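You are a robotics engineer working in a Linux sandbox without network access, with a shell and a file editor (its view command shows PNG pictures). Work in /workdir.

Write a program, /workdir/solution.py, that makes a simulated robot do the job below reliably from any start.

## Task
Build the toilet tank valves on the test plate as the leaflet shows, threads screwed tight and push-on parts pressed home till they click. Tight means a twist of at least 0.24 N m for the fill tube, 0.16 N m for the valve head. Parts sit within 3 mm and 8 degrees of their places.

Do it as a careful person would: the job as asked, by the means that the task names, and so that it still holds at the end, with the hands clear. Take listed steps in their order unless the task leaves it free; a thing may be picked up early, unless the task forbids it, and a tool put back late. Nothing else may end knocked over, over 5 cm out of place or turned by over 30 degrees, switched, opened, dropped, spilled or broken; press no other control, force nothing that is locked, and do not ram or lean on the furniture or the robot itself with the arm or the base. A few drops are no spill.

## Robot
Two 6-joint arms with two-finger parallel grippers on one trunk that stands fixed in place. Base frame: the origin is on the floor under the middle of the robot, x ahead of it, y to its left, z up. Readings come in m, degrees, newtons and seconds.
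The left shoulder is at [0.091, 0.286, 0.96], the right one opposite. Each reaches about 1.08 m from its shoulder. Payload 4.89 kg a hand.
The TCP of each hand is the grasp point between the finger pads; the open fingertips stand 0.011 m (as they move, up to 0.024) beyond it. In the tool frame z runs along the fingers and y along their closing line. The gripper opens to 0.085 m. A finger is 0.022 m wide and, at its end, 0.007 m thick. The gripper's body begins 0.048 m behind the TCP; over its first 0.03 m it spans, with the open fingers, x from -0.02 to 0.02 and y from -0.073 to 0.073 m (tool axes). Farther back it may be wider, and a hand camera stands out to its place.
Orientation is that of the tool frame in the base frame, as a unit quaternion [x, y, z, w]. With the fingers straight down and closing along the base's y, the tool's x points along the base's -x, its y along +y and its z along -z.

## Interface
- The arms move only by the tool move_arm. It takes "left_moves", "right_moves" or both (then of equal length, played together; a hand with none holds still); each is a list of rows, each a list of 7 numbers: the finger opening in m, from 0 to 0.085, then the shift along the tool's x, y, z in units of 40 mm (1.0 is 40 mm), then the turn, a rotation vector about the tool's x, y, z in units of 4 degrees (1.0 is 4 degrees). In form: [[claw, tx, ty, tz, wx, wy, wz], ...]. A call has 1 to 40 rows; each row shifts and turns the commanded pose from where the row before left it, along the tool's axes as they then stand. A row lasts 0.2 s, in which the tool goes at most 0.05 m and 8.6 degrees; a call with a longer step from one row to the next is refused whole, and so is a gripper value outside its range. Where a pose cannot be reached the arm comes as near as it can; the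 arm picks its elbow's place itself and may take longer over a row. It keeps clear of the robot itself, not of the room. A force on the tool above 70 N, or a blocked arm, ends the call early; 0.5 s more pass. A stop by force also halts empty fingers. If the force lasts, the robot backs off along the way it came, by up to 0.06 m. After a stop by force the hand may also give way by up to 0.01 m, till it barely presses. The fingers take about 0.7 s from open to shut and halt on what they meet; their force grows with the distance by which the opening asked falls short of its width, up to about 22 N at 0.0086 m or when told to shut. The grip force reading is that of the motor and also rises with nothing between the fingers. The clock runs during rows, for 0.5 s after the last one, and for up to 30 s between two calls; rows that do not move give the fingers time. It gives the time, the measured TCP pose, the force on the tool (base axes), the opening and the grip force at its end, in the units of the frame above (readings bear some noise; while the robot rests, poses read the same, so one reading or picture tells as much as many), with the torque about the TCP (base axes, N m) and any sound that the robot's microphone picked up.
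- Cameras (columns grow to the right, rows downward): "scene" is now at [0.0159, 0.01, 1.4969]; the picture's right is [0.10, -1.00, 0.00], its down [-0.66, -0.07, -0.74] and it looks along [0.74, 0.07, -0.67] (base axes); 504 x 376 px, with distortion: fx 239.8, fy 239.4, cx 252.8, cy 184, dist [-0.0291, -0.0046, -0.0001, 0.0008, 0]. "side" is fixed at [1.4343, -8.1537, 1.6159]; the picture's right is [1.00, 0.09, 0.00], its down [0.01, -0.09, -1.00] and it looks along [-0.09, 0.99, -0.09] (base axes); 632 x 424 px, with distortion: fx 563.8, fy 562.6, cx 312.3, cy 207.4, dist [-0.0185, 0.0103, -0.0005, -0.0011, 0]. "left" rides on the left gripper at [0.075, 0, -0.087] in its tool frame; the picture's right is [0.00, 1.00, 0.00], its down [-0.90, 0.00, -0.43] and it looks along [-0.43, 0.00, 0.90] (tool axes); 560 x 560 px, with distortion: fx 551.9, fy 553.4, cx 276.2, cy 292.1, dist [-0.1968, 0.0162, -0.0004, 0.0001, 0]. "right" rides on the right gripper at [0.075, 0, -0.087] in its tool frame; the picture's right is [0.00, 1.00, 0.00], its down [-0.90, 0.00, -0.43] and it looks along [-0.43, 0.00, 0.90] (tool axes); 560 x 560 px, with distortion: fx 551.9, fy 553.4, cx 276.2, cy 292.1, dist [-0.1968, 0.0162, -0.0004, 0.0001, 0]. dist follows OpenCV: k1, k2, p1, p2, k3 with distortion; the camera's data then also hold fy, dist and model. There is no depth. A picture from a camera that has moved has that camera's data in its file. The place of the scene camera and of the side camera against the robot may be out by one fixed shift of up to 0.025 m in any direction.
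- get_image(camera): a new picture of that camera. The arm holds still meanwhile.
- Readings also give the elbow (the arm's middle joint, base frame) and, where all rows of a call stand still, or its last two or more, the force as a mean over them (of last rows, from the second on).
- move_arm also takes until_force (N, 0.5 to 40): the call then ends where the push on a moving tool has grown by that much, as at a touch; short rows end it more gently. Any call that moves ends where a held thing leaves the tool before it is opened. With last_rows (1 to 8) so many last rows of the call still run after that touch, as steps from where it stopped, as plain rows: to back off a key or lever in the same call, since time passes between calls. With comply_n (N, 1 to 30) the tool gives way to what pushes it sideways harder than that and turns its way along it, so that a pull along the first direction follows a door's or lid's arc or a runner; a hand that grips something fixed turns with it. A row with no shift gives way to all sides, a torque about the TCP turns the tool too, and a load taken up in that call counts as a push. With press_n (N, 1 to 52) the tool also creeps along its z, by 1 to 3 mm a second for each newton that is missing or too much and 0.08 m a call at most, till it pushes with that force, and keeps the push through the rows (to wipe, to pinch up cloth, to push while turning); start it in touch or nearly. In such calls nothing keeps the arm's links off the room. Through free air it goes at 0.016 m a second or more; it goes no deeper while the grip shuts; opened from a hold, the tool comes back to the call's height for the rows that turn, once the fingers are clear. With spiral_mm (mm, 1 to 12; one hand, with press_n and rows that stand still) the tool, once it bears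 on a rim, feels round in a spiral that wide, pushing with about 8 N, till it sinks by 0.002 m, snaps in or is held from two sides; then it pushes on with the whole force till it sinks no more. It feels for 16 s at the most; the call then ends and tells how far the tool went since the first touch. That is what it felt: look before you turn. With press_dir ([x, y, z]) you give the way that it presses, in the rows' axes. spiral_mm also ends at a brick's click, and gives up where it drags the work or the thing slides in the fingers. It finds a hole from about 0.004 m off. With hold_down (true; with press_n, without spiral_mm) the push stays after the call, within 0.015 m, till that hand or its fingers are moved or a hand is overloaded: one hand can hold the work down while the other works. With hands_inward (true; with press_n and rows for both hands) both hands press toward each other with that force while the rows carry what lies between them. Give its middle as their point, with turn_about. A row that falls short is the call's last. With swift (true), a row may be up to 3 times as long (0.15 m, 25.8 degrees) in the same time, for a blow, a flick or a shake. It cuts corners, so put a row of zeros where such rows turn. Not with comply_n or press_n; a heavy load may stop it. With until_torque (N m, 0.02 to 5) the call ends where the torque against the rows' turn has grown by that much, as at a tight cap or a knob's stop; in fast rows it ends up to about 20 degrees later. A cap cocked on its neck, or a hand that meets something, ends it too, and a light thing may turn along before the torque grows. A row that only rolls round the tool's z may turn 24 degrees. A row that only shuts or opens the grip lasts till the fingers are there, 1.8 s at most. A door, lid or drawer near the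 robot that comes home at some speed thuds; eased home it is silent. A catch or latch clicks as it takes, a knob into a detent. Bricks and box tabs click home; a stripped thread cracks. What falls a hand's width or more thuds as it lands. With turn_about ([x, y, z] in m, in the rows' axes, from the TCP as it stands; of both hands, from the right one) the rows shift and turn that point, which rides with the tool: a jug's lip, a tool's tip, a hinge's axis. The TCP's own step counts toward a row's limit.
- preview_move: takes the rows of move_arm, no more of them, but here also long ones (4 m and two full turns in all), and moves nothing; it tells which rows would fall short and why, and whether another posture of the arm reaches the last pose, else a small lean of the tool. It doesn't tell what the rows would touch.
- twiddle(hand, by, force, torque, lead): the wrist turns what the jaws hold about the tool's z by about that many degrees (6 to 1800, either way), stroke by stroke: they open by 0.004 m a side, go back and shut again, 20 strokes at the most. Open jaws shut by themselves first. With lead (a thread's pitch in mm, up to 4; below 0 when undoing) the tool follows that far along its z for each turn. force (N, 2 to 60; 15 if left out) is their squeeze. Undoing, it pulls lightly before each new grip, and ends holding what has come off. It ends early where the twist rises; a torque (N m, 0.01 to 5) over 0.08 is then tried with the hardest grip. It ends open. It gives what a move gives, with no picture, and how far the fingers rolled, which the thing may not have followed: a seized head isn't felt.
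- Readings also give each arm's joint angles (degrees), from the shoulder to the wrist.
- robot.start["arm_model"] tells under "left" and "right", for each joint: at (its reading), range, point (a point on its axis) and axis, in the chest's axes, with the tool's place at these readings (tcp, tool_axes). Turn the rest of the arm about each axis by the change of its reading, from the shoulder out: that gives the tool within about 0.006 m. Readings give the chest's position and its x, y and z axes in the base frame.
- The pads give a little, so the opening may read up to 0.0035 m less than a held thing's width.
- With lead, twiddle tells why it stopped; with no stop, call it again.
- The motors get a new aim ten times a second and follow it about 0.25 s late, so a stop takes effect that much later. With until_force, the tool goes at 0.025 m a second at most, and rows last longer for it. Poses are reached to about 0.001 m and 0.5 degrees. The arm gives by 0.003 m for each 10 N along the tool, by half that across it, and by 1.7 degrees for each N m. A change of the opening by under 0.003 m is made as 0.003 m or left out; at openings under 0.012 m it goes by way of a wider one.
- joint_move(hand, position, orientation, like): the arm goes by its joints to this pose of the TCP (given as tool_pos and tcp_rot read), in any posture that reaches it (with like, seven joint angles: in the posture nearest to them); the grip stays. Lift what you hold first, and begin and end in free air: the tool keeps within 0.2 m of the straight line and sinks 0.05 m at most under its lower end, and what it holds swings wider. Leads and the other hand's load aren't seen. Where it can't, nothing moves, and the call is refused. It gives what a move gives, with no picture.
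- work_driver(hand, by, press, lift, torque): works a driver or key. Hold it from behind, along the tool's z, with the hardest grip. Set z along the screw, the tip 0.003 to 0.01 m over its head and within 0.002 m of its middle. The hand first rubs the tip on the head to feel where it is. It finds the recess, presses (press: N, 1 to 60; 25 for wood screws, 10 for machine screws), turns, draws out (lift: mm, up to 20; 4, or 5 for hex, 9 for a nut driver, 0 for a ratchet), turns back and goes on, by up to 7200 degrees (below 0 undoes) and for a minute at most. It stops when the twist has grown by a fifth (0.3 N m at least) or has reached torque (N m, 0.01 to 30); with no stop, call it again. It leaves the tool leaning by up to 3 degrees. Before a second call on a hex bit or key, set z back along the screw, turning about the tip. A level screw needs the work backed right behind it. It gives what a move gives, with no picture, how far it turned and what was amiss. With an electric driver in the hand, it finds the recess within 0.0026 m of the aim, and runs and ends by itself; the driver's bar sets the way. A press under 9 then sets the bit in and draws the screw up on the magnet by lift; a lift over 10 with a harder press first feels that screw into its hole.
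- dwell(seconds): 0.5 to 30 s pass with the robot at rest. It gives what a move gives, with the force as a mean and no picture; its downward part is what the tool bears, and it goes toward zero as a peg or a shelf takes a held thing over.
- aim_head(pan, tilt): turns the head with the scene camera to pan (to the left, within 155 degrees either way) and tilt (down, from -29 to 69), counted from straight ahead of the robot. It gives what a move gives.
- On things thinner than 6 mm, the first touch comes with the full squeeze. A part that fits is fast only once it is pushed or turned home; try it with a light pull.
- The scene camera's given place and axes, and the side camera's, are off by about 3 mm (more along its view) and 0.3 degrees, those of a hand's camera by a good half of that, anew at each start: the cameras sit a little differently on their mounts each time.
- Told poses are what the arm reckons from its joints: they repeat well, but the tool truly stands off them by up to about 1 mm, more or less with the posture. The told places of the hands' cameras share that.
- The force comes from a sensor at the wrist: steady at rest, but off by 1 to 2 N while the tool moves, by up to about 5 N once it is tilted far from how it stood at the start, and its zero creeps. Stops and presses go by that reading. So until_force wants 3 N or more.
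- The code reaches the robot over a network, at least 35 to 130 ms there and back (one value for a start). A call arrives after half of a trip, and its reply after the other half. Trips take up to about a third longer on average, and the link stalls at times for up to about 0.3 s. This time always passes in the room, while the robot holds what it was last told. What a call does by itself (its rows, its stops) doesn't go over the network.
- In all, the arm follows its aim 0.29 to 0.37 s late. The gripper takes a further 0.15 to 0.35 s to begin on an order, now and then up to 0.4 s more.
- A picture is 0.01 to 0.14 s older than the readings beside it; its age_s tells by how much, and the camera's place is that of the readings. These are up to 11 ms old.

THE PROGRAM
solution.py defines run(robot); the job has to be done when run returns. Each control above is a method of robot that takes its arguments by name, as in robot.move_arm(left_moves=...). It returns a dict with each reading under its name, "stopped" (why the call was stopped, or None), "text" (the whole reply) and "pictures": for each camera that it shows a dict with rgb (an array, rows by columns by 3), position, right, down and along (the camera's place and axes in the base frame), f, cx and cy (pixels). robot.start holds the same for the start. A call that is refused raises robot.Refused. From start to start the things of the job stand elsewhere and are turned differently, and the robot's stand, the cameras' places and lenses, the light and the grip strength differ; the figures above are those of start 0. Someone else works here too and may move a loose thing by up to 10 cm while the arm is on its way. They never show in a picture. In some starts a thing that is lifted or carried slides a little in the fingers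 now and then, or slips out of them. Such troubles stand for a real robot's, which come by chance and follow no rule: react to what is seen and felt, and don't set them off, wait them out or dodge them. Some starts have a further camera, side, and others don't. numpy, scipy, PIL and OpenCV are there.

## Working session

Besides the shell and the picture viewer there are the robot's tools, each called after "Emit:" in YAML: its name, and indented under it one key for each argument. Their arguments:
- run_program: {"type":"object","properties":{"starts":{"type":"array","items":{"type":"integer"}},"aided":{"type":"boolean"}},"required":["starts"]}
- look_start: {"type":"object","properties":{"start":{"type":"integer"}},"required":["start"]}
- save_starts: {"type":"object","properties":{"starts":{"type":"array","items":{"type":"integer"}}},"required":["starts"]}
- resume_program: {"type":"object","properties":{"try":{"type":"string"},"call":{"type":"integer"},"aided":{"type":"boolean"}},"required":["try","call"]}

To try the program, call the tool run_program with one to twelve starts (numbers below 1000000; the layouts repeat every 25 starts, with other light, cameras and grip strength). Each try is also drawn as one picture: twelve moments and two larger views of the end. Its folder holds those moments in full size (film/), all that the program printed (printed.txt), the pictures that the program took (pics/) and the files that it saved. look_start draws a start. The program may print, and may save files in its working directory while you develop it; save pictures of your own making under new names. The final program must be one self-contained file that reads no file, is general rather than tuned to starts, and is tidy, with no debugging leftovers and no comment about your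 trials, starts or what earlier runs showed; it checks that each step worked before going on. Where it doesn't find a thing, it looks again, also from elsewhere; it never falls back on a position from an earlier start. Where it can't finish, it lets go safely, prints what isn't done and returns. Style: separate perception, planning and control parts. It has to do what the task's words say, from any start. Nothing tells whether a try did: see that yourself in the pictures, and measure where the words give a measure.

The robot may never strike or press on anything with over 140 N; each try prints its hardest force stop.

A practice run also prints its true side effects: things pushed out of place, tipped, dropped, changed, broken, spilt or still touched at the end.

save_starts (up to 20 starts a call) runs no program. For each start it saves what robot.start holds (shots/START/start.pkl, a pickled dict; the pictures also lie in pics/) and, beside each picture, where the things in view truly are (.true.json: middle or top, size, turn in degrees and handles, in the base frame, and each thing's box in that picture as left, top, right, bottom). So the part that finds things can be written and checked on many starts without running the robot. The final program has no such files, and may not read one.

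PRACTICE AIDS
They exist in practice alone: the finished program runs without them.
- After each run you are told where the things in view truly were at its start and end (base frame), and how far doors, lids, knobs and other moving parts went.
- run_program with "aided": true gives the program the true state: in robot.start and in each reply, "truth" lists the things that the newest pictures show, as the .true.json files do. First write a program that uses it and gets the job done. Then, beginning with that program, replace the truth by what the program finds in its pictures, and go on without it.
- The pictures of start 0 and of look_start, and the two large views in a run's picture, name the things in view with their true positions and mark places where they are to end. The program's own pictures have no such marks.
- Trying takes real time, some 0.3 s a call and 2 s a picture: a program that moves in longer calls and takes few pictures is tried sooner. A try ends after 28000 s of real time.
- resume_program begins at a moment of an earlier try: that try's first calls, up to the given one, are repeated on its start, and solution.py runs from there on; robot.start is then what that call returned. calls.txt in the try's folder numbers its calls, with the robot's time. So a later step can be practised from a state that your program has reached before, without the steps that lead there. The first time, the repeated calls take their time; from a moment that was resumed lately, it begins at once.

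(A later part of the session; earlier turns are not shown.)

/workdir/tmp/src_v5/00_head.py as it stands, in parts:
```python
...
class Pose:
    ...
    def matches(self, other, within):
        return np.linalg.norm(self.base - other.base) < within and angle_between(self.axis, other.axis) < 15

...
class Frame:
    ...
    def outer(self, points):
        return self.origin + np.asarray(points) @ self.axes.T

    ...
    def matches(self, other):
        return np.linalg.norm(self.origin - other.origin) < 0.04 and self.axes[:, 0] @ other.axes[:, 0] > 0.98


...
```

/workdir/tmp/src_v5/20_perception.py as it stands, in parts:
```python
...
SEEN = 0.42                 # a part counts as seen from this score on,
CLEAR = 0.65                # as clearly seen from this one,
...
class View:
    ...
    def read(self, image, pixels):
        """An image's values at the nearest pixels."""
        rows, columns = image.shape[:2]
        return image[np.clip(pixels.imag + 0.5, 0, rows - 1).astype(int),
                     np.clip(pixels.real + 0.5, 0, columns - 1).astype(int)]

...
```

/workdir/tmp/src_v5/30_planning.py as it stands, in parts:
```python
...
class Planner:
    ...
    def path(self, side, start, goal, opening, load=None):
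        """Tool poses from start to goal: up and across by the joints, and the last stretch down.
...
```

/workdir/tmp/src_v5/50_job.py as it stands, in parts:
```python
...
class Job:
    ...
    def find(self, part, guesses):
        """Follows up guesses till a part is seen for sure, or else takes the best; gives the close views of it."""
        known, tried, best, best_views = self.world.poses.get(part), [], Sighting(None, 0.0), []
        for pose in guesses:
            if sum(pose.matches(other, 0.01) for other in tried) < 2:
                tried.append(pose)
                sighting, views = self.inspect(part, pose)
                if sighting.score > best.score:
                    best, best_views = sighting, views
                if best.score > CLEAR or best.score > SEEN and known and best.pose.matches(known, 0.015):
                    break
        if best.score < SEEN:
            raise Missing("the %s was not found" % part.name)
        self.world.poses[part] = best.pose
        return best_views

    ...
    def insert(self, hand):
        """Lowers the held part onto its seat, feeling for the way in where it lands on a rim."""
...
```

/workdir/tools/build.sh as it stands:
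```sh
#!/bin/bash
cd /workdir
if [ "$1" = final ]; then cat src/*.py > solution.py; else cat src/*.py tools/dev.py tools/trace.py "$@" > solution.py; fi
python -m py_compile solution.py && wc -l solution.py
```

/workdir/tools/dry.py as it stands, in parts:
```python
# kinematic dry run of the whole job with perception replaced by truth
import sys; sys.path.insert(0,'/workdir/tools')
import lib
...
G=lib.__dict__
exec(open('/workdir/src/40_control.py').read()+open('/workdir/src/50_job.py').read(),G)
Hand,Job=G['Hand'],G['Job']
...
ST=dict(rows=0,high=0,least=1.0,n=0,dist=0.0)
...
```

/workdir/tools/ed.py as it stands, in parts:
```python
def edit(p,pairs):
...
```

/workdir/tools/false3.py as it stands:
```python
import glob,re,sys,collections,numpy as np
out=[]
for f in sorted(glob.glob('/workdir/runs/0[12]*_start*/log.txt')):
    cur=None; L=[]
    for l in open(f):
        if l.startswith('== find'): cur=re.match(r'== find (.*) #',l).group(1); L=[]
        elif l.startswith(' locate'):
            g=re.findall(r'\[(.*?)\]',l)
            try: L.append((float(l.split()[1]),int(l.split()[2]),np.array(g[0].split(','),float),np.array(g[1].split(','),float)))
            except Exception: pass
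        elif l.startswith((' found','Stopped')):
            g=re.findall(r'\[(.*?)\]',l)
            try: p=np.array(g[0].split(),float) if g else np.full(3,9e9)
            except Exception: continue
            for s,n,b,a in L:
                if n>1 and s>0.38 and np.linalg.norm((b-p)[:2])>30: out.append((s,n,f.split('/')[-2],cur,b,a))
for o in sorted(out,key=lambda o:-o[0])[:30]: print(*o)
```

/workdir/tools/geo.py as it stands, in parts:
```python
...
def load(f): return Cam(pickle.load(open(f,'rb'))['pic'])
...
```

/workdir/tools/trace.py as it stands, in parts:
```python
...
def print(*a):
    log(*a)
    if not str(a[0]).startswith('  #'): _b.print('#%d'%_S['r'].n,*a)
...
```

```bash
cd /workdir && sed -i 's/if n>1 and s>0.38 and/if n>1 and s>0.25 and a[2]>95 and b[2]<-15 and/' tools/false3.py && python tools/false3.py
```

```text
0.48 2 020_start3 shank gasket [-178.1  105.5  -17.3] [  7.6 -12.6  98.9]
0.33 3 021_start3 valve head [-195.8  261.3  -26. ] [  0.  -0. 100.]
0.3 2 018_start8 shank gasket [118.2  -6.7 -26. ] [  0.  -0. 100.]
0.28 2 018_start8 shank gasket [ 21.8 200.5 -26. ] [ -0.  -0. 100.]
0.26 2 020_start17 shank gasket [ 23.1 154.7 -17.9] [ 26.6 -15.   95.2]
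```

```bash
cd /workdir && python - <<'EOF'
import sys; sys.path.insert(0,'/workdir/tools')
from ed import edit
edit('src/50_job.py',[('''                if best.score > CLEAR or best.score > SEEN and known and best.pose.matches(known, 0.015):
                    break
''','''                expected = part not in self.world.fallen or known and best.pose and best.pose.matches(known, 0.015)
                if best.score > (SEEN if expected else CLEAR):
                    break
''')])
EOF
python tools/slips.py; grep -c "left the fingers" runs/02[289]*/log.txt | awk -F: '$2>0'
```

```text
015_start11 valve cap at [-23. 397.] h 34 went 2 to [-22. 395. -26.] az 100
016_start7 flush seal at [ -41. -236.] h -1 went 1 to [ -41. -237.  -26.] az 100
016_start7 flush seal at [ -41. -236.] h 24 went 1 to [ -41. -237.  -26.] az 100
019_start18 fill tube at [-142. -400.] h 143 went 123 to [ -20. -410.   -6.] az -5
019_start23 float cup at [-125.  -69.] h 234 went 41 to [-92. -94. -26.] az 100
019_start23 stop knob at [ -94. -170.] h 196 went 143 to [-111. -312.  -26.] az 100
022_start25 valve seal at [-102.  328.] h 35 went 1 to [-102.  328.  -26.] az 100
022_start32 valve cap at [-136.  106.] h 194 went 12 to [-144.   98.  -26.] az 100
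022_start36 guide post at [ 50. 243.] h 325 went 41 to [ 91. 244. -14.] az -5
028_start44 stop knob at [  -7. -163.] h 192 went 225 to [ -64. -381.   -8.] az -100
028_start44 stop knob at [-128.   30.] h 171 Stopped: the stop knob was not found.
029_start44 valve cap at [-38. 185.] h 193 went 23 to [-49. 206. -26.] az 100
029_start45 fill tube at [112. 202.] h 163 Stopped: the fill tube was not found.
029_start49 flush seal at [  13. -350.] h 16 went 1 to [  14. -349.  -26.] az 100
runs/022_start25/log.txt:2
runs/022_start27/log.txt:1
runs/022_start29/log.txt:1
runs/022_start30/log.txt:1
runs/022_start31/log.txt:1
runs/022_start32/log.txt:1
runs/022_start33/log.txt:1
runs/022_start35/log.txt:1
runs/022_start36/log.txt:1
runs/028_start44/log.txt:2
runs/029_start44/log.txt:1
runs/029_start45/log.txt:1
runs/029_start49/log.txt:1
```

```bash
cd /workdir && cat tools/dry.py; cat tools/lib.py
```

```text
# kinematic dry run of the whole job with perception replaced by truth
import sys; sys.path.insert(0,'/workdir/tools')
import lib
from lib import *
G=lib.__dict__
exec(open('/workdir/src/40_control.py').read()+open('/workdir/src/50_job.py').read(),G)
Hand,Job=G['Hand'],G['Job']
import re as _re
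LEAF={}
for f in sorted(glob.glob('/workdir/runs/0[12]*_start*/log.txt')):
    m=_re.search(r'chart leaflet \[(.*?)\]',open(f).read())
    if m: LEAF[int(f.split('start')[1].split('/')[0])%25]=np.array(m.group(1).split(),float)/1e3
class R:
    Refused=KeyError
    def __init__(s,st): s.start=st
class V:
    def __init__(s,tool):
        s.tool=tool; c,sn=np.cos(np.radians(CAMERA_PITCH)),np.sin(np.radians(CAMERA_PITCH))
        s.camera=Frame(tool.outer(CAMERA_AT),tool.axes@np.array([[0,1,0],[-c,0,-sn],[-sn,0,c]]).T)
ST=dict(rows=0,high=0,least=1.0,n=0,dist=0.0)
def follow(h,legs,wait=0,**o):
    if legs and h.part is not None and legs[0][1]==0.04:
        load=part_spheres(h.part,h.hold); P=[h.tool]+[g for g,_ in legs]; fine=[]
        for a,b in zip(P,P[1:]):
            n=len(h._rows(a,b,0.04)); rv=Rotation.from_matrix(a.axes.T@b.axes).as_rotvec()
            fs=[Frame(a.origin+(b.origin-a.origin)*k/(3*n),a.axes@rotation(rv*k/(3*n))) for k in range(1,3*n+1)]
            fine+=fs; d=np.linalg.norm(b.origin-a.origin); ST['dist']+=d
            ST['high']+=d*np.mean([f.outer(load[:,:3])[:,2].min()-0.74>0.08 for f in fs])
        if not o:
            r=h.planner.room(h.side,np.array([f.origin for f in fine]),np.array([f.axes for f in fine]),h.width,load=load)[1]
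            ST['least']=min(ST['least'],r.min())
            if r.min()<0.006 and os.environ.get('V'):
                i=int(r.argmin()); f=fine[i]; named=obstacles(h.planner.world); fg,bd=hand_spheres(h.width); q=h.planner.arms[h.side].joints(f.origin,f.axes)[0]
                print(h.part.name,h.side,i,len(r),(r[:12]*1e3).round(),f.origin,{n:[round(float(g)*1e3) for g in (gaps(f.outer(load[:,:3]),load[:,3],t),gaps(f.outer(fg[:,:3]),fg[:,3],t),gaps(f.outer(bd[:,:3]),bd[:,3],t),gaps(*h.planner.arms[h.side].spheres(q),t))] for n,t in named.items() if gaps(f.outer(np.concatenate([load,fg,bd])[:,:3]),np.concatenate([load,fg,bd])[:,3],t)<0.008})
        ST['n']+=not o
    if legs:
        t=legs[-1][0]; h.reading=dict(h.reading,**{h.side+'_tool_pos':t.origin-h.offset,h.side+'_tcp_rot':Rotation.from_matrix(t.axes).as_quat()})
    h.reading=dict(h.reading,**{h.side+'_width':h.part.width if h.part else max(h.opening,0)})
Hand.follow=follow
Hand.view=lambda h,p=None:V(h.tool)
Hand.grips=lambda h,p:True
def _press(h,*a,**k): h.clicked=True
Hand.press=_press
Hand.twiddle=lambda h,*a:True
def one(s):
    rng=np.random.default_rng(s)
    st=pickle.load(open(f'/workdir/shots/{s}/start.pkl','rb'))
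    T={}
    for k in range(s%25,180,25):
        if os.path.exists(f'/workdir/shots/{k}'): T.update(start_truth(k))
    T.update(start_truth(s)); tw=true_world(T); cnt=[0]; msgs=[]
    def fp(v):
        cnt[0]+=1
        if cnt[0]<=2+s%3: return None,0
        return G['moved_plate'](tw.plate,rng.uniform(-1,1,4)*(0.012,0.005,0.02,0.08)),0.85
    G['find_plate']=fp
    G['calibrate']=lambda vs,p:(tw.plate,None,0.9)
    G['find_leaflet']=lambda vs,p:fixture(tw.plate.outer(LEAF.get(s%25,(0.24,-0.1,-0.026))),heading_of(tw.plate.axes[:,0]))
    def chart(vs,w):
        if len(vs)<6: msgs.append('survey views %d'%len(vs))
        w.poses.update(tw.poses); return {}
    G['chart']=chart; G['notice']=lambda v,w:None
    G['locate']=lambda p,g,vs,w:Sighting(g,0.9)
    G['showing']=lambda *a:[]
    G['held_pose']=lambda p,h,v:Sighting(h,0.9)
    G['seated_pose']=lambda p,vs,w:Sighting(w.place_of(p),0.9)
    def insert(j,h): h.line(h.tool.shifted((j.world.place_of(h.part).base[2]-h.tool.carry(h.hold).base[2])*UP))
    Job.insert=insert
    G['print']=lambda *a:msgs.append(' '.join(a))
    G['run'](R(st)); return msgs
if __name__=='__main__':
    for s in eval(sys.argv[1]):
        t=time.time()
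        try: m=one(s)
        except Exception as e:
            import traceback; m=[traceback.format_exc()[-600:]]
        import builtins; builtins.print(s,'%.0fs'%(time.time()-t),'carries %d dist %.2f high %.2f least %.0f'%(ST['n'],ST['dist'],ST['high'],ST['least']*1e3),m,flush=True); ST.update(high=0,least=1.0,n=0,dist=0.0)
import sys,glob,pickle,os,time,json
sys.path.insert(0,'/workdir/tools')
from mont import mont
exec(''.join(open('/workdir/'+f).read() for f in ['src/00_head.py','src/10_things.py','src/20_perception.py','src/30_planning.py','tools/dev.py']))
np.set_printoptions(suppress=True,linewidth=200,precision=2)
PARTS={p.name:p for p in LEAFLET_ORDER}
def recs(pat):
    for f in sorted(glob.glob('/workdir/runs/%s/v*.pkl'%pat)):
        d=pickle.load(open(f,'rb'))
        if d['side'] in SIDES: d['f']=f; d['run']=f.split('/')[-2]; yield d
def view_of(d,mount=None):
    p=dict(d['pic']); p['rgb']=cv2.imread(d['f'][:-3]+'png')[...,::-1].copy(); r=d['read']; s=d['side']
    return View(p,Frame(np.array(r[s+'_tool_pos'],float),Rotation.from_quat(r[s+'_tcp_rot']).as_matrix()),r[s+'_width'],mount)
def draw(v,items,zoom=1,crop=None,mask=False,gamma=0.6):
    im=((v.rgb[...,::-1]/255.)**gamma*255).astype(np.uint8).copy()
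    if mask: im[~v.free]=im[~v.free]//2+np.array([0,0,90],np.uint8)
    c0=0
    if crop is not None:
        c=v.project(crop[0]); r=crop[1]; c0=complex(int(c.real)-r,int(c.imag)-r)
        im=cv2.warpAffine(im,np.array([[1,0,-c0.real],[0,1,-c0.imag]]),(2*r,2*r))
    im=cv2.resize(im,None,fx=zoom,fy=zoom,interpolation=cv2.INTER_CUBIC)
    for solid,pose in items:
        P,T,S=seen_outline(v,solid,pose)
        for q in v.project(P):
            q=(q-c0+0.5+0.5j)*zoom-0.5-0.5j; cv2.circle(im,(int(round(q.real*8)),int(round(q.imag*8))),10,(255,0,255),-1,cv2.LINE_AA,3)
    return im[::-1,::-1].copy()
def true_plate(run):
    for d in recs(run):
        t=d['truth'].get('guide post')
        if t:
            p=t['centre']; hd=t['yaw']+90; return fixture(fixture([p[0],p[1],0.74],hd).outer([-0.05,-0.32,0.026]),hd)
def start_views(s):
    st=pickle.load(open('/workdir/shots/%d/start.pkl'%s,'rb'))
    return {k:View(st['pictures'][k],Frame(np.array(st[k+'_tool_pos'],float),Rotation.from_quat(st[k+'_tcp_rot']).as_matrix()),st[k+'_width']) for k in SIDES}
def start_truth(s):
    T={}
    for f in glob.glob(f'/workdir/shots/{s}/pics/*.true.json'):
        for t in json.load(open(f))['things']: T[t['name']]=t
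    return T
```

```bash
cd /workdir && python - <<'EOF'
s=open('tools/dry.py').read()
s=s.replace("ST=dict(rows=0,high=0,least=1.0,n=0,dist=0.0)","ST=dict(rows=0,high=0,least=1.0,n=0,dist=0.0); PP={}")
s=s.replace("            ST['high']+=d*np.mean([f.outer(load[:,:3])[:,2].min()-0.74>0.08 for f in fs])\n","""            hs=np.array([f.outer(load[:,:3])[:,2].min()-0.74 for f in fs])
            ST['high']+=d*np.mean(hs>0.08); PP[h.part.name]=PP.get(h.part.name,0)+n*np.array([1,np.mean(hs>0.06),np.mean(hs>0.12),np.mean(hs>0.2)])
""")
s+="""    for k,v in PP.items(): builtins.print('%-16s'%k,(v/len(eval(sys.argv[1]))).round(1))
    builtins.print('all',(sum(PP.values())/len(eval(sys.argv[1]))).round(1))
"""
open('tools/dry.py','w').write(s)
EOF
(OMP_NUM_THREADS=1 python tools/dry.py "range(0,25,2)" > tmp/dA.txt 2>&1 &) ; OMP_NUM_THREADS=1 python tools/dry.py "range(1,25,2)" > tmp/dB.txt 2>&1; sleep 25; cat tmp/dA.txt tmp/dB.txt
```

```text
0 8s carries 11 dist 4.41 high 2.80 least 16 []
2 10s carries 11 dist 4.35 high 2.87 least 19 []
4 21s carries 12 dist 5.10 high 3.36 least 20 []
6 14s carries 11 dist 4.13 high 2.97 least 15 []
8 25s carries 12 dist 4.87 high 2.82 least 20 []
10 12s carries 11 dist 4.22 high 2.74 least 18 []
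12 14s carries 11 dist 4.53 high 2.98 least 20 []
14 10s carries 11 dist 4.32 high 2.73 least 20 []
16 11s carries 11 dist 4.91 high 3.61 least 16 []
18 12s carries 11 dist 4.27 high 2.83 least 4 []
20 19s carries 12 dist 5.75 high 3.91 least 19 []
22 12s carries 11 dist 4.20 high 2.93 least 10 []
24 18s carries 12 dist 4.75 high 3.05 least 16 []
shank gasket     [12.8  8.7  1.7  0. ]
fill tube        [37.8 25.7  8.2  0. ]
float cup        [14.3 11.3  8.9  2. ]
valve head       [14.1 10.6  8.7  2.5]
valve seal       [14.5 10.9  8.6  5.1]
valve cap        [18.3 14.1 11.5  6.9]
flush seal       [12.4  7.7  1.   0.4]
guide post       [26.3 25.  18.6  6.7]
flush canister   [13.7  9.5  6.7  0. ]
stop knob        [14.  10.2  7.4  0. ]
overflow tube    [24.5 21.1 15.3  5.4]
all [202.7 154.9  96.6  29.1]
1 14s carries 11 dist 5.22 high 3.83 least 15 []
3 9s carries 11 dist 4.50 high 2.90 least 21 []
5 8s carries 11 dist 4.61 high 3.57 least 20 []
7 22s carries 12 dist 4.75 high 2.87 least -1 []
9 10s carries 11 dist 4.50 high 3.01 least 20 []
11 8s carries 11 dist 4.94 high 3.56 least 18 []
13 10s carries 11 dist 4.42 high 2.69 least 21 []
15 11s carries 11 dist 4.63 high 3.17 least 20 []
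17 34s carries 12 dist 4.71 high 2.60 least 12 []
19 33s carries 12 dist 4.87 high 3.24 least 15 []
21 30s carries 12 dist 4.74 high 2.75 least 20 []
23 15s carries 11 dist 4.16 high 2.76 least 21 []
shank gasket     [10.3  7.2  0.   0. ]
fill tube        [40.  24.9  8.4  2.8]
float cup        [15.8 11.8  9.3  3.9]
valve head       [17.3 11.5  9.6  2.4]
valve seal       [14.8 11.7  9.   4.9]
valve cap        [15.5 12.4  9.8  5.8]
flush seal       [12.2  8.7  1.6  0. ]
guide post       [26.2 24.9 18.5  6.6]
flush canister   [14.8 10.1  7.2  0.5]
stop knob        [14.2  9.5  6.8  0. ]
overflow tube    [23.9 20.2 13.9  4. ]
all [205.2 152.9  94.   30.9]
```

```bash
cd /workdir && for f in runs/0[12]*_start*/log.txt; do grep -q DROP $f && continue; python - "$f" <<'EOF'
import sys,re,numpy as np
f=sys.argv[1]; cur=None; n=0
for l in open(f):
    if l.startswith('== find'): cur=l.strip()[8:]
    if l.startswith('NOTICE'):
        g=re.findall(r'\[(.*?)\]',l)
        d=np.linalg.norm(np.array(g[0].split(),float)-np.array(g[1].split(),float))
        if d>8: print(f.split('/')[1],'during',cur,'|',l.split('[')[0],'%.0f'%d)
    if 'no longer where' in l: print(f.split('/')[1],'during',cur,'|',l.strip())
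EOF
done; cat runs/029_start44/printed.txt; ls runs/029_start44 | grep -v '^v'
```

```text
015_start0 during shank gasket #36 | shank gasket: it is no longer where it was
015_start0 during shank gasket #43 | NOTICE flush canister  140
015_start11 during shank gasket #34 | shank gasket: it is no longer where it was
016_start5 during valve head #104 | NOTICE overflow tube  430
016_start5 during valve seal #131 | NOTICE overflow tube  432
017_start8 during shank gasket #36 | shank gasket it is no longer where it was
019_start12 during valve seal #125 | valve seal: it is no longer where it was
019_start15 during shank gasket #32 | shank gasket: it is no longer where it was
021_start17 during valve head #249 | valve head: it is no longer where it was
021_start17 during valve head #467 | valve head: it is no longer where it was
021_start17 during valve head #507 | valve head: it is no longer where it was
021_start17 during valve head #519 | valve head: it is no longer where it was
021_start17 during flush canister #994 | flush canister: it is no longer where it was
021_start17 during flush canister #1023 | flush canister: it is no longer where it was
021_start3 during float cup #179 | float cup: it is no longer where it was
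021_start3 during valve head #425 | valve head: it is no longer where it was
021_start3 during valve head #570 | valve head: it is no longer where it was
021_start3 during valve head #691 | valve head: it is no longer where it was
021_start3 during valve head #757 | valve head: it is no longer where it was
021_start3 during valve head #829 | valve head: it is no longer where it was
021_start3 during valve head #843 | valve head: it is no longer where it was
022_start25 during flush canister #232 | flush canister: it is no longer where it was
022_start35 during shank gasket #38 | shank gasket: it is no longer where it was
028_start37 during flush canister #215 | flush canister: it is no longer where it was
028_start38 during shank gasket #35 | shank gasket: it is no longer where it was
028_start39 during valve head #105 | valve head: it is no longer where it was
028_start43 during fill tube #75 | fill tube: it is no longer where it was
028_start43 during flush seal #205 | flush seal: it is no longer where it was
#177 valve cap: it left the fingers
#311 END 891s
calls.txt
film
film.png
log.txt
pics
printed.txt
solution.py
```

```bash
cd /workdir && awk 'length>120' src/*.py; tools/build.sh; df -h /workdir | tail -1; du -sh runs
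```

```text
2136 solution.py
/dev/vda        252G  8.1G   74G  10% /
6.1G	runs
```

Emit:
run_program:
  starts: [58,59,60,61,62,63,64,65,66,67,68,69]

```text
start 58: the program ran to its end; ended at 889 s after 315 calls; force stops 0; side effects: none; picture: runs/030_start58/film.png
truly, at the start (base frame, m): shank gasket middle [0.781, 0.301, 0.745], turned 12.0 degrees; float cup middle [0.645, -0.006, 0.764], turned 53.0 degrees; valve seal middle [0.72, 0.237, 0.746], turned 151.0 degrees; flush seal middle [0.677, -0.237, 0.745], turned 95.0 degrees; flush canister middle [0.945, -0.031, 0.782], turned 143.0 degrees; fill tube middle [0.88, 0.15, 0.756], turned 160.0 degrees; valve head middle [0.708, 0.32, 0.753], turned -88.0 degrees; valve cap middle [0.696, 0.462, 0.751], turned 104.0 degrees; guide post middle [0.87, 0.3, 0.81], turned -90.0 degrees; stop knob middle [0.794, -0.237, 0.749], turned 23.0 degrees; overflow tube middle [0.87, 0.23, 0.808], turned -90.0 degrees
truly, at the end (base frame, m): shank gasket middle [0.82, 0.074, 0.771], turned -24.0 degrees; float cup middle [0.82, 0.075, 0.812], turned 48.0 degrees; valve seal middle [0.82, 0.075, 0.927], turned 140.0 degrees; flush seal middle [0.82, -0.036, 0.777], turned 113.0 degrees; flush canister middle [0.82, -0.035, 0.825], turned 137.0 degrees; fill tube middle [0.82, 0.075, 0.843], turned 8.0 degrees; valve head middle [0.82, 0.075, 0.912], turned -111.0 degrees; valve cap middle [0.82, 0.075, 0.928], turned 69.0 degrees; guide post middle [0.82, -0.035, 0.835], turned -96.0 degrees; stop knob middle [0.82, -0.035, 0.895], turned 35.0 degrees; overflow tube middle [0.82, -0.12, 0.832], turned -114.0 degrees
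#37 shank gasket: it is no longer where it was
#91 fill tube: it left the fingers
#222 flush seal: it left the fingers
#315 END 889s

start 59: the program ran to its end; ended at 775 s after 273 calls; force stops 0; side effects: none; picture: runs/030_start59/film.png
truly, at the start (base frame, m): shank gasket middle [0.69, -0.221, 0.745], turned -127.0 degrees; float cup middle [0.699, 0.352, 0.764], turned -94.0 degrees; valve seal middle [0.689, -0.161, 0.746], turned -105.0 degrees; flush seal middle [0.692, -0.318, 0.745], turned -153.0 degrees; flush canister middle [0.932, -0.358, 0.782], turned 169.0 degrees; fill tube middle [0.688, -0.054, 0.756], turned -70.0 degrees; valve head middle [0.672, 0.067, 0.753], turned 14.0 degrees; valve cap middle [0.744, 0.271, 0.751], turned 78.0 degrees; guide post middle [0.87, 0.15, 0.81], turned -90.0 degrees; stop knob middle [0.772, -0.434, 0.749], turned 168.0 degrees; overflow tube middle [0.87, 0.08, 0.808], turned -90.0 degrees
truly, at the end (base frame, m): shank gasket middle [0.82, -0.075, 0.771], turned -151.0 degrees; float cup middle [0.82, -0.074, 0.812], turned -124.0 degrees; valve seal middle [0.819, -0.075, 0.927], turned -100.0 degrees; flush seal middle [0.82, -0.185, 0.777], turned -134.0 degrees; flush canister middle [0.82, -0.185, 0.825], turned -178.0 degrees; fill tube middle [0.82, -0.075, 0.843], turned -173.0 degrees; valve head middle [0.82, -0.075, 0.912], turned 8.0 degrees; valve cap middle [0.82, -0.075, 0.928], turned 58.0 degrees; guide post middle [0.82, -0.185, 0.835], turned -120.0 degrees; stop knob middle [0.82, -0.185, 0.895], turned -174.0 degrees; overflow tube middle [0.82, -0.27, 0.832], turned -114.0 degrees
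#273 END 775s

start 60: the program ran to its end; ended at 786 s after 273 calls; force stops 0; side effects: none; picture: runs/030_start60/film.png
truly, at the start (base frame, m): shank gasket middle [0.84, 0.193, 0.745], turned -136.0 degrees; float cup middle [0.688, -0.069, 0.764], turned -135.0 degrees; valve seal middle [0.832, 0.131, 0.746], turned 159.0 degrees; flush seal middle [0.792, -0.31, 0.745], turned 3.0 degrees; flush canister middle [0.694, -0.212, 0.782], turned 56.0 degrees; fill tube middle [0.756, 0.345, 0.756], turned 80.0 degrees; valve head middle [0.729, 0.075, 0.753], turned 49.0 degrees; valve cap middle [0.755, 0.226, 0.751], turned 98.0 degrees; guide post middle [0.92, 0.25, 0.81], turned -90.0 degrees; stop knob middle [0.786, -0.11, 0.749], turned -178.0 degrees; overflow tube middle [0.92, 0.18, 0.808], turned -90.0 degrees
truly, at the end (base frame, m): shank gasket middle [0.87, 0.024, 0.771], turned 176.0 degrees; float cup middle [0.869, 0.025, 0.812], turned -125.0 degrees; flush seal middle [0.87, -0.086, 0.777], turned 26.0 degrees; flush canister middle [0.87, -0.085, 0.825], turned 62.0 degrees; fill tube middle [0.87, 0.025, 0.843], turned 154.0 degrees; valve head middle [0.87, 0.025, 0.912], turned 56.0 degrees; valve cap middle [0.87, 0.025, 0.928], turned 87.0 degrees; guide post middle [0.87, -0.085, 0.835], turned -90.0 degrees; stop knob middle [0.87, -0.085, 0.895], turned -152.0 degrees; overflow tube middle [0.87, -0.17, 0.832], turned -126.0 degrees
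#273 END 786s

start 61: the program ran to its end; ended at 863 s after 288 calls; force stops 0; side effects: none; picture: runs/030_start61/film.png
truly, at the start (base frame, m): shank gasket middle [0.733, 0.101, 0.745], turned -117.0 degrees; float cup middle [0.996, 0.022, 0.764], turned 42.0 degrees; valve seal middle [0.824, 0.092, 0.746], turned -112.0 degrees; flush seal middle [0.747, -0.036, 0.745], turned 59.0 degrees; flush canister middle [0.946, -0.365, 0.782], turned 38.0 degrees; fill tube middle [0.723, 0.203, 0.756], turned -168.0 degrees; valve head middle [0.732, 0.351, 0.753], turned -100.0 degrees; valve cap middle [0.849, 0.279, 0.751], turned -159.0 degrees; guide post middle [0.92, 0.2, 0.81], turned -90.0 degrees; stop knob middle [0.879, -0.506, 0.749], turned -168.0 degrees; overflow tube middle [0.92, 0.13, 0.808], turned -90.0 degrees
truly, at the end (base frame, m): shank gasket middle [0.869, -0.025, 0.771], turned -130.0 degrees; float cup middle [0.871, -0.025, 0.812], turned 38.0 degrees; valve seal middle [0.87, -0.025, 0.927], turned -123.0 degrees; flush seal middle [0.87, -0.135, 0.777], turned 65.0 degrees; flush canister middle [0.87, -0.135, 0.825], turned 56.0 degrees; fill tube middle [0.87, -0.025, 0.843], turned -98.0 degrees; valve head middle [0.87, -0.025, 0.912], turned -162.0 degrees; valve cap middle [0.87, -0.025, 0.928], turned -177.0 degrees; guide post middle [0.87, -0.135, 0.835], turned -83.0 degrees; stop knob middle [0.87, -0.135, 0.895], turned -138.0 degrees; overflow tube middle [0.87, -0.22, 0.832], turned -108.0 degrees
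#136 valve seal: it is no longer where it was
#288 END 863s

start 62: the program ran to its end; ended at 824 s after 285 calls; force stops 0; side effects: none; picture: runs/030_start62/film.png
truly, at the start (base frame, m): shank gasket middle [0.949, 0.099, 0.745], turned 80.0 degrees; float cup middle [0.792, 0.276, 0.764], turned 150.0 degrees; valve seal middle [0.964, 0.434, 0.746], turned 114.0 degrees; flush seal middle [0.677, -0.144, 0.745], turned 175.0 degrees; flush canister middle [0.865, -0.326, 0.782], turned -176.0 degrees; fill tube middle [0.67, 0.277, 0.756], turned -137.0 degrees; valve head middle [0.728, 0.167, 0.753], turned 86.0 degrees; valve cap middle [0.725, 0.402, 0.751], turned -124.0 degrees; guide post middle [0.87, 0.3, 0.81], turned -90.0 degrees; stop knob middle [0.759, -0.335, 0.749], turned 67.0 degrees; overflow tube middle [0.87, 0.23, 0.808], turned -90.0 degrees
truly, at the end (base frame, m): shank gasket middle [0.82, 0.075, 0.771], turned 73.0 degrees; float cup middle [0.82, 0.075, 0.812], turned 137.0 degrees; flush seal middle [0.819, -0.035, 0.777], turned -173.0 degrees; flush canister middle [0.82, -0.035, 0.825], turned -161.0 degrees; fill tube middle [0.82, 0.075, 0.843], turned 156.0 degrees; valve head middle [0.82, 0.075, 0.912], turned 50.0 degrees; valve cap middle [0.82, 0.075, 0.928], turned -154.0 degrees; guide post middle [0.82, -0.035, 0.835], turned -126.0 degrees; stop knob middle [0.82, -0.035, 0.895], turned 91.0 degrees; overflow tube middle [0.82, -0.12, 0.832], turned -125.0 degrees
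#109 valve head: it is no longer where it was
#285 END 824s

start 63: the program ran to its end; ended at 792 s after 282 calls; force stops 0; side effects: none; picture: runs/030_start63/film.png
truly, at the start (base frame, m): shank gasket middle [0.724, 0.045, 0.745], turned 51.0 degrees; float cup middle [0.647, -0.174, 0.764], turned -61.0 degrees; valve seal middle [0.992, -0.153, 0.746], turned 156.0 degrees; flush seal middle [0.668, -0.379, 0.745], turned -48.0 degrees; flush canister middle [0.856, -0.569, 0.782], turned -105.0 degrees; fill tube middle [0.658, -0.063, 0.756], turned 0.0 degrees; valve head middle [0.726, 0.288, 0.753], turned 70.0 degrees; valve cap middle [0.733, 0.143, 0.751], turned -128.0 degrees; guide post middle [0.87, 0.15, 0.81], turned -90.0 degrees; stop knob middle [0.721, -0.272, 0.749], turned -36.0 degrees; overflow tube middle [0.87, 0.08, 0.808], turned -90.0 degrees
truly, at the end (base frame, m): shank gasket middle [0.82, -0.075, 0.771], turned 47.0 degrees; float cup middle [0.819, -0.074, 0.812], turned -51.0 degrees; flush seal middle [0.819, -0.185, 0.777], turned -17.0 degrees; flush canister middle [0.821, -0.185, 0.825], turned -82.0 degrees; fill tube middle [0.82, -0.075, 0.843], turned -176.0 degrees; valve head middle [0.82, -0.075, 0.912], turned 53.0 degrees; valve cap middle [0.82, -0.075, 0.928], turned -140.0 degrees; guide post middle [0.82, -0.185, 0.835], turned -119.0 degrees; stop knob middle [0.82, -0.185, 0.895], turned -31.0 degrees; overflow tube middle [0.82, -0.27, 0.832], turned -114.0 degrees
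#89 float cup: it is no longer where it was
#282 END 792s

start 64: the program ran to its end; ended at 787 s after 274 calls; force stops 0; side effects: none; picture: runs/030_start64/film.png
truly, at the start (base frame, m): shank gasket middle [0.664, -0.023, 0.745], turned 120.0 degrees; float cup middle [0.941, 0.086, 0.764], turned 157.0 degrees; valve seal middle [0.717, -0.122, 0.746], turned -124.0 degrees; flush seal middle [0.672, -0.335, 0.745], turned 130.0 degrees; flush canister middle [0.935, -0.412, 0.782], turned 81.0 degrees; fill tube middle [0.654, 0.179, 0.756], turned 101.0 degrees; valve head middle [0.776, 0.171, 0.753], turned 131.0 degrees; valve cap middle [0.781, 0.3, 0.751], turned 48.0 degrees; guide post middle [0.87, 0.25, 0.81], turned -90.0 degrees; stop knob middle [0.844, -0.302, 0.749], turned -31.0 degrees; overflow tube middle [0.87, 0.18, 0.808], turned -90.0 degrees
truly, at the end (base frame, m): shank gasket middle [0.82, 0.026, 0.771], turned 128.0 degrees; float cup middle [0.82, 0.026, 0.812], turned 99.0 degrees; flush seal middle [0.82, -0.085, 0.777], turned 154.0 degrees; flush canister middle [0.82, -0.085, 0.825], turned 99.0 degrees; fill tube middle [0.82, 0.025, 0.843], turned 143.0 degrees; valve head middle [0.82, 0.025, 0.912], turned 122.0 degrees; valve cap middle [0.82, 0.025, 0.928], turned 30.0 degrees; guide post middle [0.82, -0.085, 0.835], turned -108.0 degrees; stop knob middle [0.82, -0.085, 0.895], turned -13.0 degrees; overflow tube middle [0.82, -0.17, 0.832], turned -114.0 degrees
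#274 END 787s

start 65: the program ran to its end; ended at 806 s after 288 calls; force stops 0; side effects: none; picture: runs/030_start65/film.png
truly, at the start (base frame, m): shank gasket middle [0.952, -0.063, 0.745], turned 63.0 degrees; float cup middle [0.678, 0.178, 0.764], turned -166.0 degrees; flush seal middle [0.706, -0.25, 0.745], turned -139.0 degrees; flush canister middle [0.915, -0.307, 0.782], turned -1.0 degrees; fill tube middle [0.716, 0.393, 0.756], turned -149.0 degrees; valve head middle [0.816, 0.41, 0.753], turned 4.0 degrees; valve cap middle [0.761, 0.262, 0.751], turned -6.0 degrees; guide post middle [0.87, 0.25, 0.81], turned -90.0 degrees; stop knob middle [0.781, -0.332, 0.749], turned 110.0 degrees; overflow tube middle [0.87, 0.18, 0.808], turned -90.0 degrees
truly, at the end (base frame, m): shank gasket middle [0.82, 0.024, 0.771], turned 82.0 degrees; float cup middle [0.821, 0.025, 0.812], turned -175.0 degrees; flush seal middle [0.819, -0.085, 0.777], turned -124.0 degrees; flush canister middle [0.821, -0.085, 0.825], turned 11.0 degrees; fill tube middle [0.82, 0.025, 0.843], turned 52.0 degrees; valve head middle [0.82, 0.025, 0.912], turned -22.0 degrees; valve cap middle [0.82, 0.025, 0.928], turned -23.0 degrees; guide post middle [0.82, -0.085, 0.835], turned -114.0 degrees; stop knob middle [0.82, -0.085, 0.895], turned 128.0 degrees; overflow tube middle [0.82, -0.17, 0.832], turned -114.0 degrees
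#45 shank gasket: it left the fingers
#288 END 806s

start 66: the program ran to its end; ended at 782 s after 282 calls; force stops 0; side effects: none; picture: runs/030_start66/film.png
truly, at the start (base frame, m): shank gasket middle [0.783, 0.386, 0.745], turned 32.0 degrees; float cup middle [0.646, -0.06, 0.764], turned -164.0 degrees; valve seal middle [0.614, 0.007, 0.746], turned 45.0 degrees; flush seal middle [0.95, -0.368, 0.745], turned 88.0 degrees; flush canister middle [0.696, -0.203, 0.782], turned 66.0 degrees; fill tube middle [0.749, 0.136, 0.756], turned -169.0 degrees; valve head middle [0.769, 0.238, 0.753], turned -159.0 degrees; valve cap middle [0.678, 0.404, 0.751], turned -53.0 degrees; guide post middle [0.87, 0.2, 0.81], turned -90.0 degrees; stop knob middle [0.657, -0.305, 0.749], turned -108.0 degrees; overflow tube middle [0.87, 0.13, 0.808], turned -90.0 degrees
truly, at the end (base frame, m): float cup middle [0.82, -0.026, 0.812], turned -171.0 degrees; flush seal middle [0.819, -0.135, 0.777], turned 117.0 degrees; flush canister middle [0.821, -0.135, 0.825], turned 72.0 degrees; fill tube middle [0.82, -0.025, 0.843], turned -81.0 degrees; valve head middle [0.82, -0.025, 0.912], turned 179.0 degrees; valve cap middle [0.82, -0.025, 0.928], turned -87.0 degrees; guide post middle [0.82, -0.135, 0.835], turned -126.0 degrees; stop knob middle [0.82, -0.135, 0.895], turned -96.0 degrees; overflow tube middle [0.82, -0.22, 0.832], turned -120.0 degrees
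#135 valve seal: it is no longer where it was
#282 END 782s

start 67: the program ran to its end; ended at 778 s after 271 calls; force stops 0; side effects: none; picture: runs/030_start67/film.png
truly, at the start (base frame, m): shank gasket middle [0.736, -0.159, 0.745], turned -157.0 degrees; float cup middle [0.674, 0.042, 0.764], turned -144.0 degrees; valve seal middle [0.683, 0.233, 0.746], turned 69.0 degrees; flush seal middle [0.831, -0.345, 0.745], turned 18.0 degrees; flush canister middle [0.93, -0.251, 0.782], turned 34.0 degrees; fill tube middle [0.861, 0.389, 0.756], turned 82.0 degrees; valve head middle [0.64, 0.375, 0.753], turned -95.0 degrees; valve cap middle [0.661, 0.132, 0.751], turned 33.0 degrees; guide post middle [0.87, 0.25, 0.81], turned -90.0 degrees; stop knob middle [0.635, -0.359, 0.749], turned 47.0 degrees; overflow tube middle [0.87, 0.18, 0.808], turned -90.0 degrees
truly, at the end (base frame, m): shank gasket middle [0.821, 0.025, 0.771], turned -140.0 degrees; float cup middle [0.82, 0.025, 0.812], turned -147.0 degrees; valve seal middle [0.819, 0.025, 0.927], turned 58.0 degrees; flush seal middle [0.819, -0.085, 0.777], turned 49.0 degrees; flush canister middle [0.82, -0.086, 0.825], turned 45.0 degrees; fill tube middle [0.82, 0.025, 0.843], turned 131.0 degrees; valve head middle [0.82, 0.025, 0.912], turned -116.0 degrees; valve cap middle [0.82, 0.025, 0.928], turned 27.0 degrees; guide post middle [0.82, -0.085, 0.835], turned -107.0 degrees; stop knob middle [0.82, -0.085, 0.895], turned 65.0 degrees; overflow tube middle [0.82, -0.17, 0.832], turned -114.0 degrees
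#271 END 778s

start 68: the program ran to its end; ended at 825 s after 295 calls; force stops 0; side effects: none; picture: runs/030_start68/film.png
truly, at the start (base frame, m): shank gasket middle [0.759, 0.123, 0.745], turned -111.0 degrees; float cup middle [0.93, -0.089, 0.764], turned -18.0 degrees; valve seal middle [0.687, 0.117, 0.746], turned 145.0 degrees; flush seal middle [0.729, -0.455, 0.745], turned -5.0 degrees; flush canister middle [0.934, -0.204, 0.782], turned -27.0 degrees; fill tube middle [0.898, 0.005, 0.756], turned -97.0 degrees; valve head middle [0.761, 0.327, 0.753], turned 17.0 degrees; valve cap middle [0.688, -0.12, 0.751], turned 87.0 degrees; guide post middle [0.87, 0.15, 0.81], turned -90.0 degrees; stop knob middle [0.645, -0.255, 0.749], turned 159.0 degrees; overflow tube middle [0.87, 0.08, 0.808], turned -90.0 degrees
truly, at the end (base frame, m): shank gasket middle [0.819, -0.075, 0.771], turned -129.0 degrees; float cup middle [0.819, -0.075, 0.812], turned 33.0 degrees; flush seal middle [0.819, -0.186, 0.777], turned 31.0 degrees; flush canister middle [0.82, -0.186, 0.825], turned -26.0 degrees; fill tube middle [0.82, -0.075, 0.843], turned -38.0 degrees; valve head middle [0.82, -0.075, 0.912], turned -7.0 degrees; valve cap middle [0.82, -0.075, 0.928], turned 93.0 degrees; guide post middle [0.82, -0.185, 0.835], turned -120.0 degrees; stop knob middle [0.82, -0.185, 0.895], turned 168.0 degrees; overflow tube middle [0.82, -0.27, 0.832], turned -115.0 degrees
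#295 END 825s

start 69: the program ran to its end; ended at 874 s after 321 calls; force stops 0; side effects: none; picture: runs/030_start69/film.png
truly, at the start (base frame, m): shank gasket middle [0.655, -0.097, 0.745], turned 4.0 degrees; float cup middle [0.655, 0.055, 0.764], turned -75.0 degrees; valve seal middle [0.926, -0.054, 0.746], turned 93.0 degrees; flush seal middle [0.662, -0.271, 0.745], turned -17.0 degrees; flush canister middle [0.994, -0.19, 0.782], turned -140.0 degrees; fill tube middle [0.915, 0.255, 0.76], turned -44.0 degrees; valve head middle [0.711, 0.292, 0.753], turned 165.0 degrees; valve cap middle [0.765, 0.137, 0.751], turned -107.0 degrees; guide post middle [0.87, 0.2, 0.81], turned -90.0 degrees; stop knob middle [0.8, -0.338, 0.749], turned -112.0 degrees; overflow tube middle [0.87, 0.13, 0.808], turned -90.0 degrees
truly, at the end (base frame, m): shank gasket middle [0.819, -0.024, 0.771], turned 5.0 degrees; float cup middle [0.821, -0.024, 0.812], turned -77.0 degrees; flush seal middle [0.819, -0.134, 0.777], turned 7.0 degrees; flush canister middle [0.82, -0.134, 0.825], turned -135.0 degrees; fill tube middle [0.82, -0.025, 0.843], turned 82.0 degrees; valve head middle [0.82, -0.025, 0.912], turned 143.0 degrees; valve cap middle [0.82, -0.025, 0.928], turned -119.0 degrees; guide post middle [0.82, -0.135, 0.835], turned -126.0 degrees; stop knob middle [0.82, -0.135, 0.895], turned -94.0 degrees; overflow tube middle [0.82, -0.22, 0.832], turned -119.0 degrees
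#111 float cup: it left the fingers
#170 valve seal: it is no longer where it was
#321 END 874s
```

```bash
cd /workdir && python tools/slips.py | grep ^030; grep -B6 -A3 "left the fingers" runs/030_start58/log.txt runs/030_start65/log.txt runs/030_start69/log.txt | cut -c1-260
```

```text
030_start58 fill tube at [-156.  186.] h 80 went 83 to [-73. 192.  -6.] az -6
030_start58 flush seal at [  1. -15.] h 55 went 1 to [ -0. -16.   8.] az 100
030_start65 shank gasket at [73. 59.] h 58 went 51 to [114.  28. -26.] az 100
030_start69 float cup at [-86. 137.] h 152 went 51 to [-132.  158.  -26.] az 100
runs/030_start58/log.txt- take left tilt -20 h 100 x 0 d 6 open 43 spot None cost 0.7
runs/030_start58/log.txt-  #84 227s l 3 {'until_force': 8} [0.6335, 0.1779, 0.8183] F [-3.3, -2.9, 1.5] Tz 0.36 w 0.0432 0.1  
runs/030_start58/log.txt-  #87 232s l 12 {'until_force': 6} [0.6339, 0.178, 0.7599] F [-3.1, -2.9, 2.3] Tz 0.36 w 0.0432 0.1  
runs/030_start58/log.txt-  #89 237s l 7 {'until_force': 12} [0.6339, 0.1776, 0.7897] F [-3.1, -2.8, 1.0] Tz 0.33 w 0.0268 29.1  
runs/030_start58/log.txt- held 0.68 moved [ 0.2 -0.2  4.3] 0.1 
runs/030_start58/log.txt-  #91 239s l 27  [0.6649, 0.1658, 0.8432] F [-2.8, -4.0, 0.6] Tz 0.48 w 0.0 22.3 row 5 (left hand): the held thing left the tool 
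runs/030_start58/log.txt:fill tube: it left the fingers
runs/030_start58/log.txt-== find fill tube #93
runs/030_start58/log.txt- seated 0.16 [-0.5 -0.2 -3.2] 
runs/030_start58/log.txt- locate 0.71 1 (array([-73.4, 192.5,  -4.5]), array([-99.6,  -4.2,  -7.3])) 
--
runs/030_start58/log.txt- take right tilt 0 h 3 x 0 d 0 open 74 spot None cost 0.0
runs/030_start58/log.txt-  #214 684s r 5 {'until_force': 8} [0.6774, -0.2375, 0.7871] F [-0.1, 0.3, 0.3] Tz 0.02 w 0.074 0.0  
runs/030_start58/log.txt-  #217 687s r 6 {'until_force': 6} [0.678, -0.2374, 0.7618] F [0.1, 0.5, 1.0] Tz 0.01 w 0.074 0.0  
runs/030_start58/log.txt-  #219 691s r 7 {'until_force': 12} [0.6771, -0.2375, 0.7914] F [0.4, 0.5, -0.5] Tz 0.01 w 0.0528 7.6  
runs/030_start58/log.txt- held 0.85 moved [-0.3  0.1  0.1] 0.0 
runs/030_start58/log.txt-  #222 696s r 1 {'until_force': 8} [0.8213, -0.0354, 0.8179] F [0.0, 0.5, 0.6] Tz 0.03 w 0.0496 0.0 row 1 (right hand): the held thing left the tool 
runs/030_start58/log.txt:flush seal: it left the fingers
runs/030_start58/log.txt-== find flush seal #224
runs/030_start58/log.txt- seated 0.83 [ 0.4 -1.  -0.1] 
runs/030_start58/log.txt- locate 0.91 1 (array([  0.4, -15.9,   6. ]), array([ -0.,  -0., 100.])) 
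--
runs/030_start65/log.txt- take right tilt 13 h 3 x 4 d 0 open 57 spot None cost 0.6
runs/030_start65/log.txt-  #38 130s r 5 {'until_force': 8} [0.9506, -0.0634, 0.7885] F [0.9, -0.8, 0.9] Tz 0.04 w 0.0573 0.0  
runs/030_start65/log.txt-  #41 133s r 6 {'until_force': 6} [0.9508, -0.063, 0.7649] F [1.7, -1.0, 1.4] Tz 0.06 w 0.0573 0.0  
runs/030_start65/log.txt-  #43 136s r 7 {'until_force': 12} [0.9512, -0.063, 0.7954] F [1.4, -0.7, 0.8] Tz 0.02 w 0.0373 13.5  
runs/030_start65/log.txt- held 0.50 moved [0.1 0.  0.1] 0.0 
runs/030_start65/log.txt-  #45 138s r 9  [0.8924, -0.0106, 0.8213] F [1.2, -0.4, 0.5] Tz 0.02 w 0.0336 0.0 row 5 (right hand): the held thing left the tool 
runs/030_start65/log.txt:shank gasket: it left the fingers
runs/030_start65/log.txt-== find shank gasket #47
runs/030_start65/log.txt- seated 0.11 [ 0.2 -0.1 -1. ] 
runs/030_start65/log.txt- locate 0.98 1 (array([113.4,  28. , -26. ]), array([  0.,   0., 100.])) 
--
runs/030_start69/log.txt- take right tilt 45 h 36 x 0 d 12 open 72 spot None cost 0.8
runs/030_start69/log.txt-  #104 371s r 3 {'until_force': 8} [0.648, 0.0536, 0.829] F [0.3, -1.1, 1.0] Tz 0.11 w 0.072 0.1  
runs/030_start69/log.txt-  #107 375s r 10 {'until_force': 6} [0.648, 0.0525, 0.7824] F [0.8, -2.2, 1.0] Tz 0.24 w 0.072 0.0  
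runs/030_start69/log.txt-  #109 379s r 7 {'until_force': 12} [0.6477, 0.0528, 0.8121] F [1.4, -1.2, 0.3] Tz 0.14 w 0.058 39.3  
runs/030_start69/log.txt- held 1.00 moved [1.3 0.2 1. ] 0.3 
runs/030_start69/log.txt-  #111 382s r 12  [0.7338, 0.0192, 0.9168] F [1.0, -1.4, 0.8] Tz 0.14 w 0.0028 1.5 row 7 (right hand): the held thing left the tool 
runs/030_start69/log.txt:float cup: it left the fingers
runs/030_start69/log.txt-== find float cup #113
runs/030_start69/log.txt- seated 0.00 [0. 0. 0.] 
runs/030_start69/log.txt- locate 0.91 1 (array([-131.9,  158.5,  -26. ]), array([ -0.,  -0., 100.])) 
```

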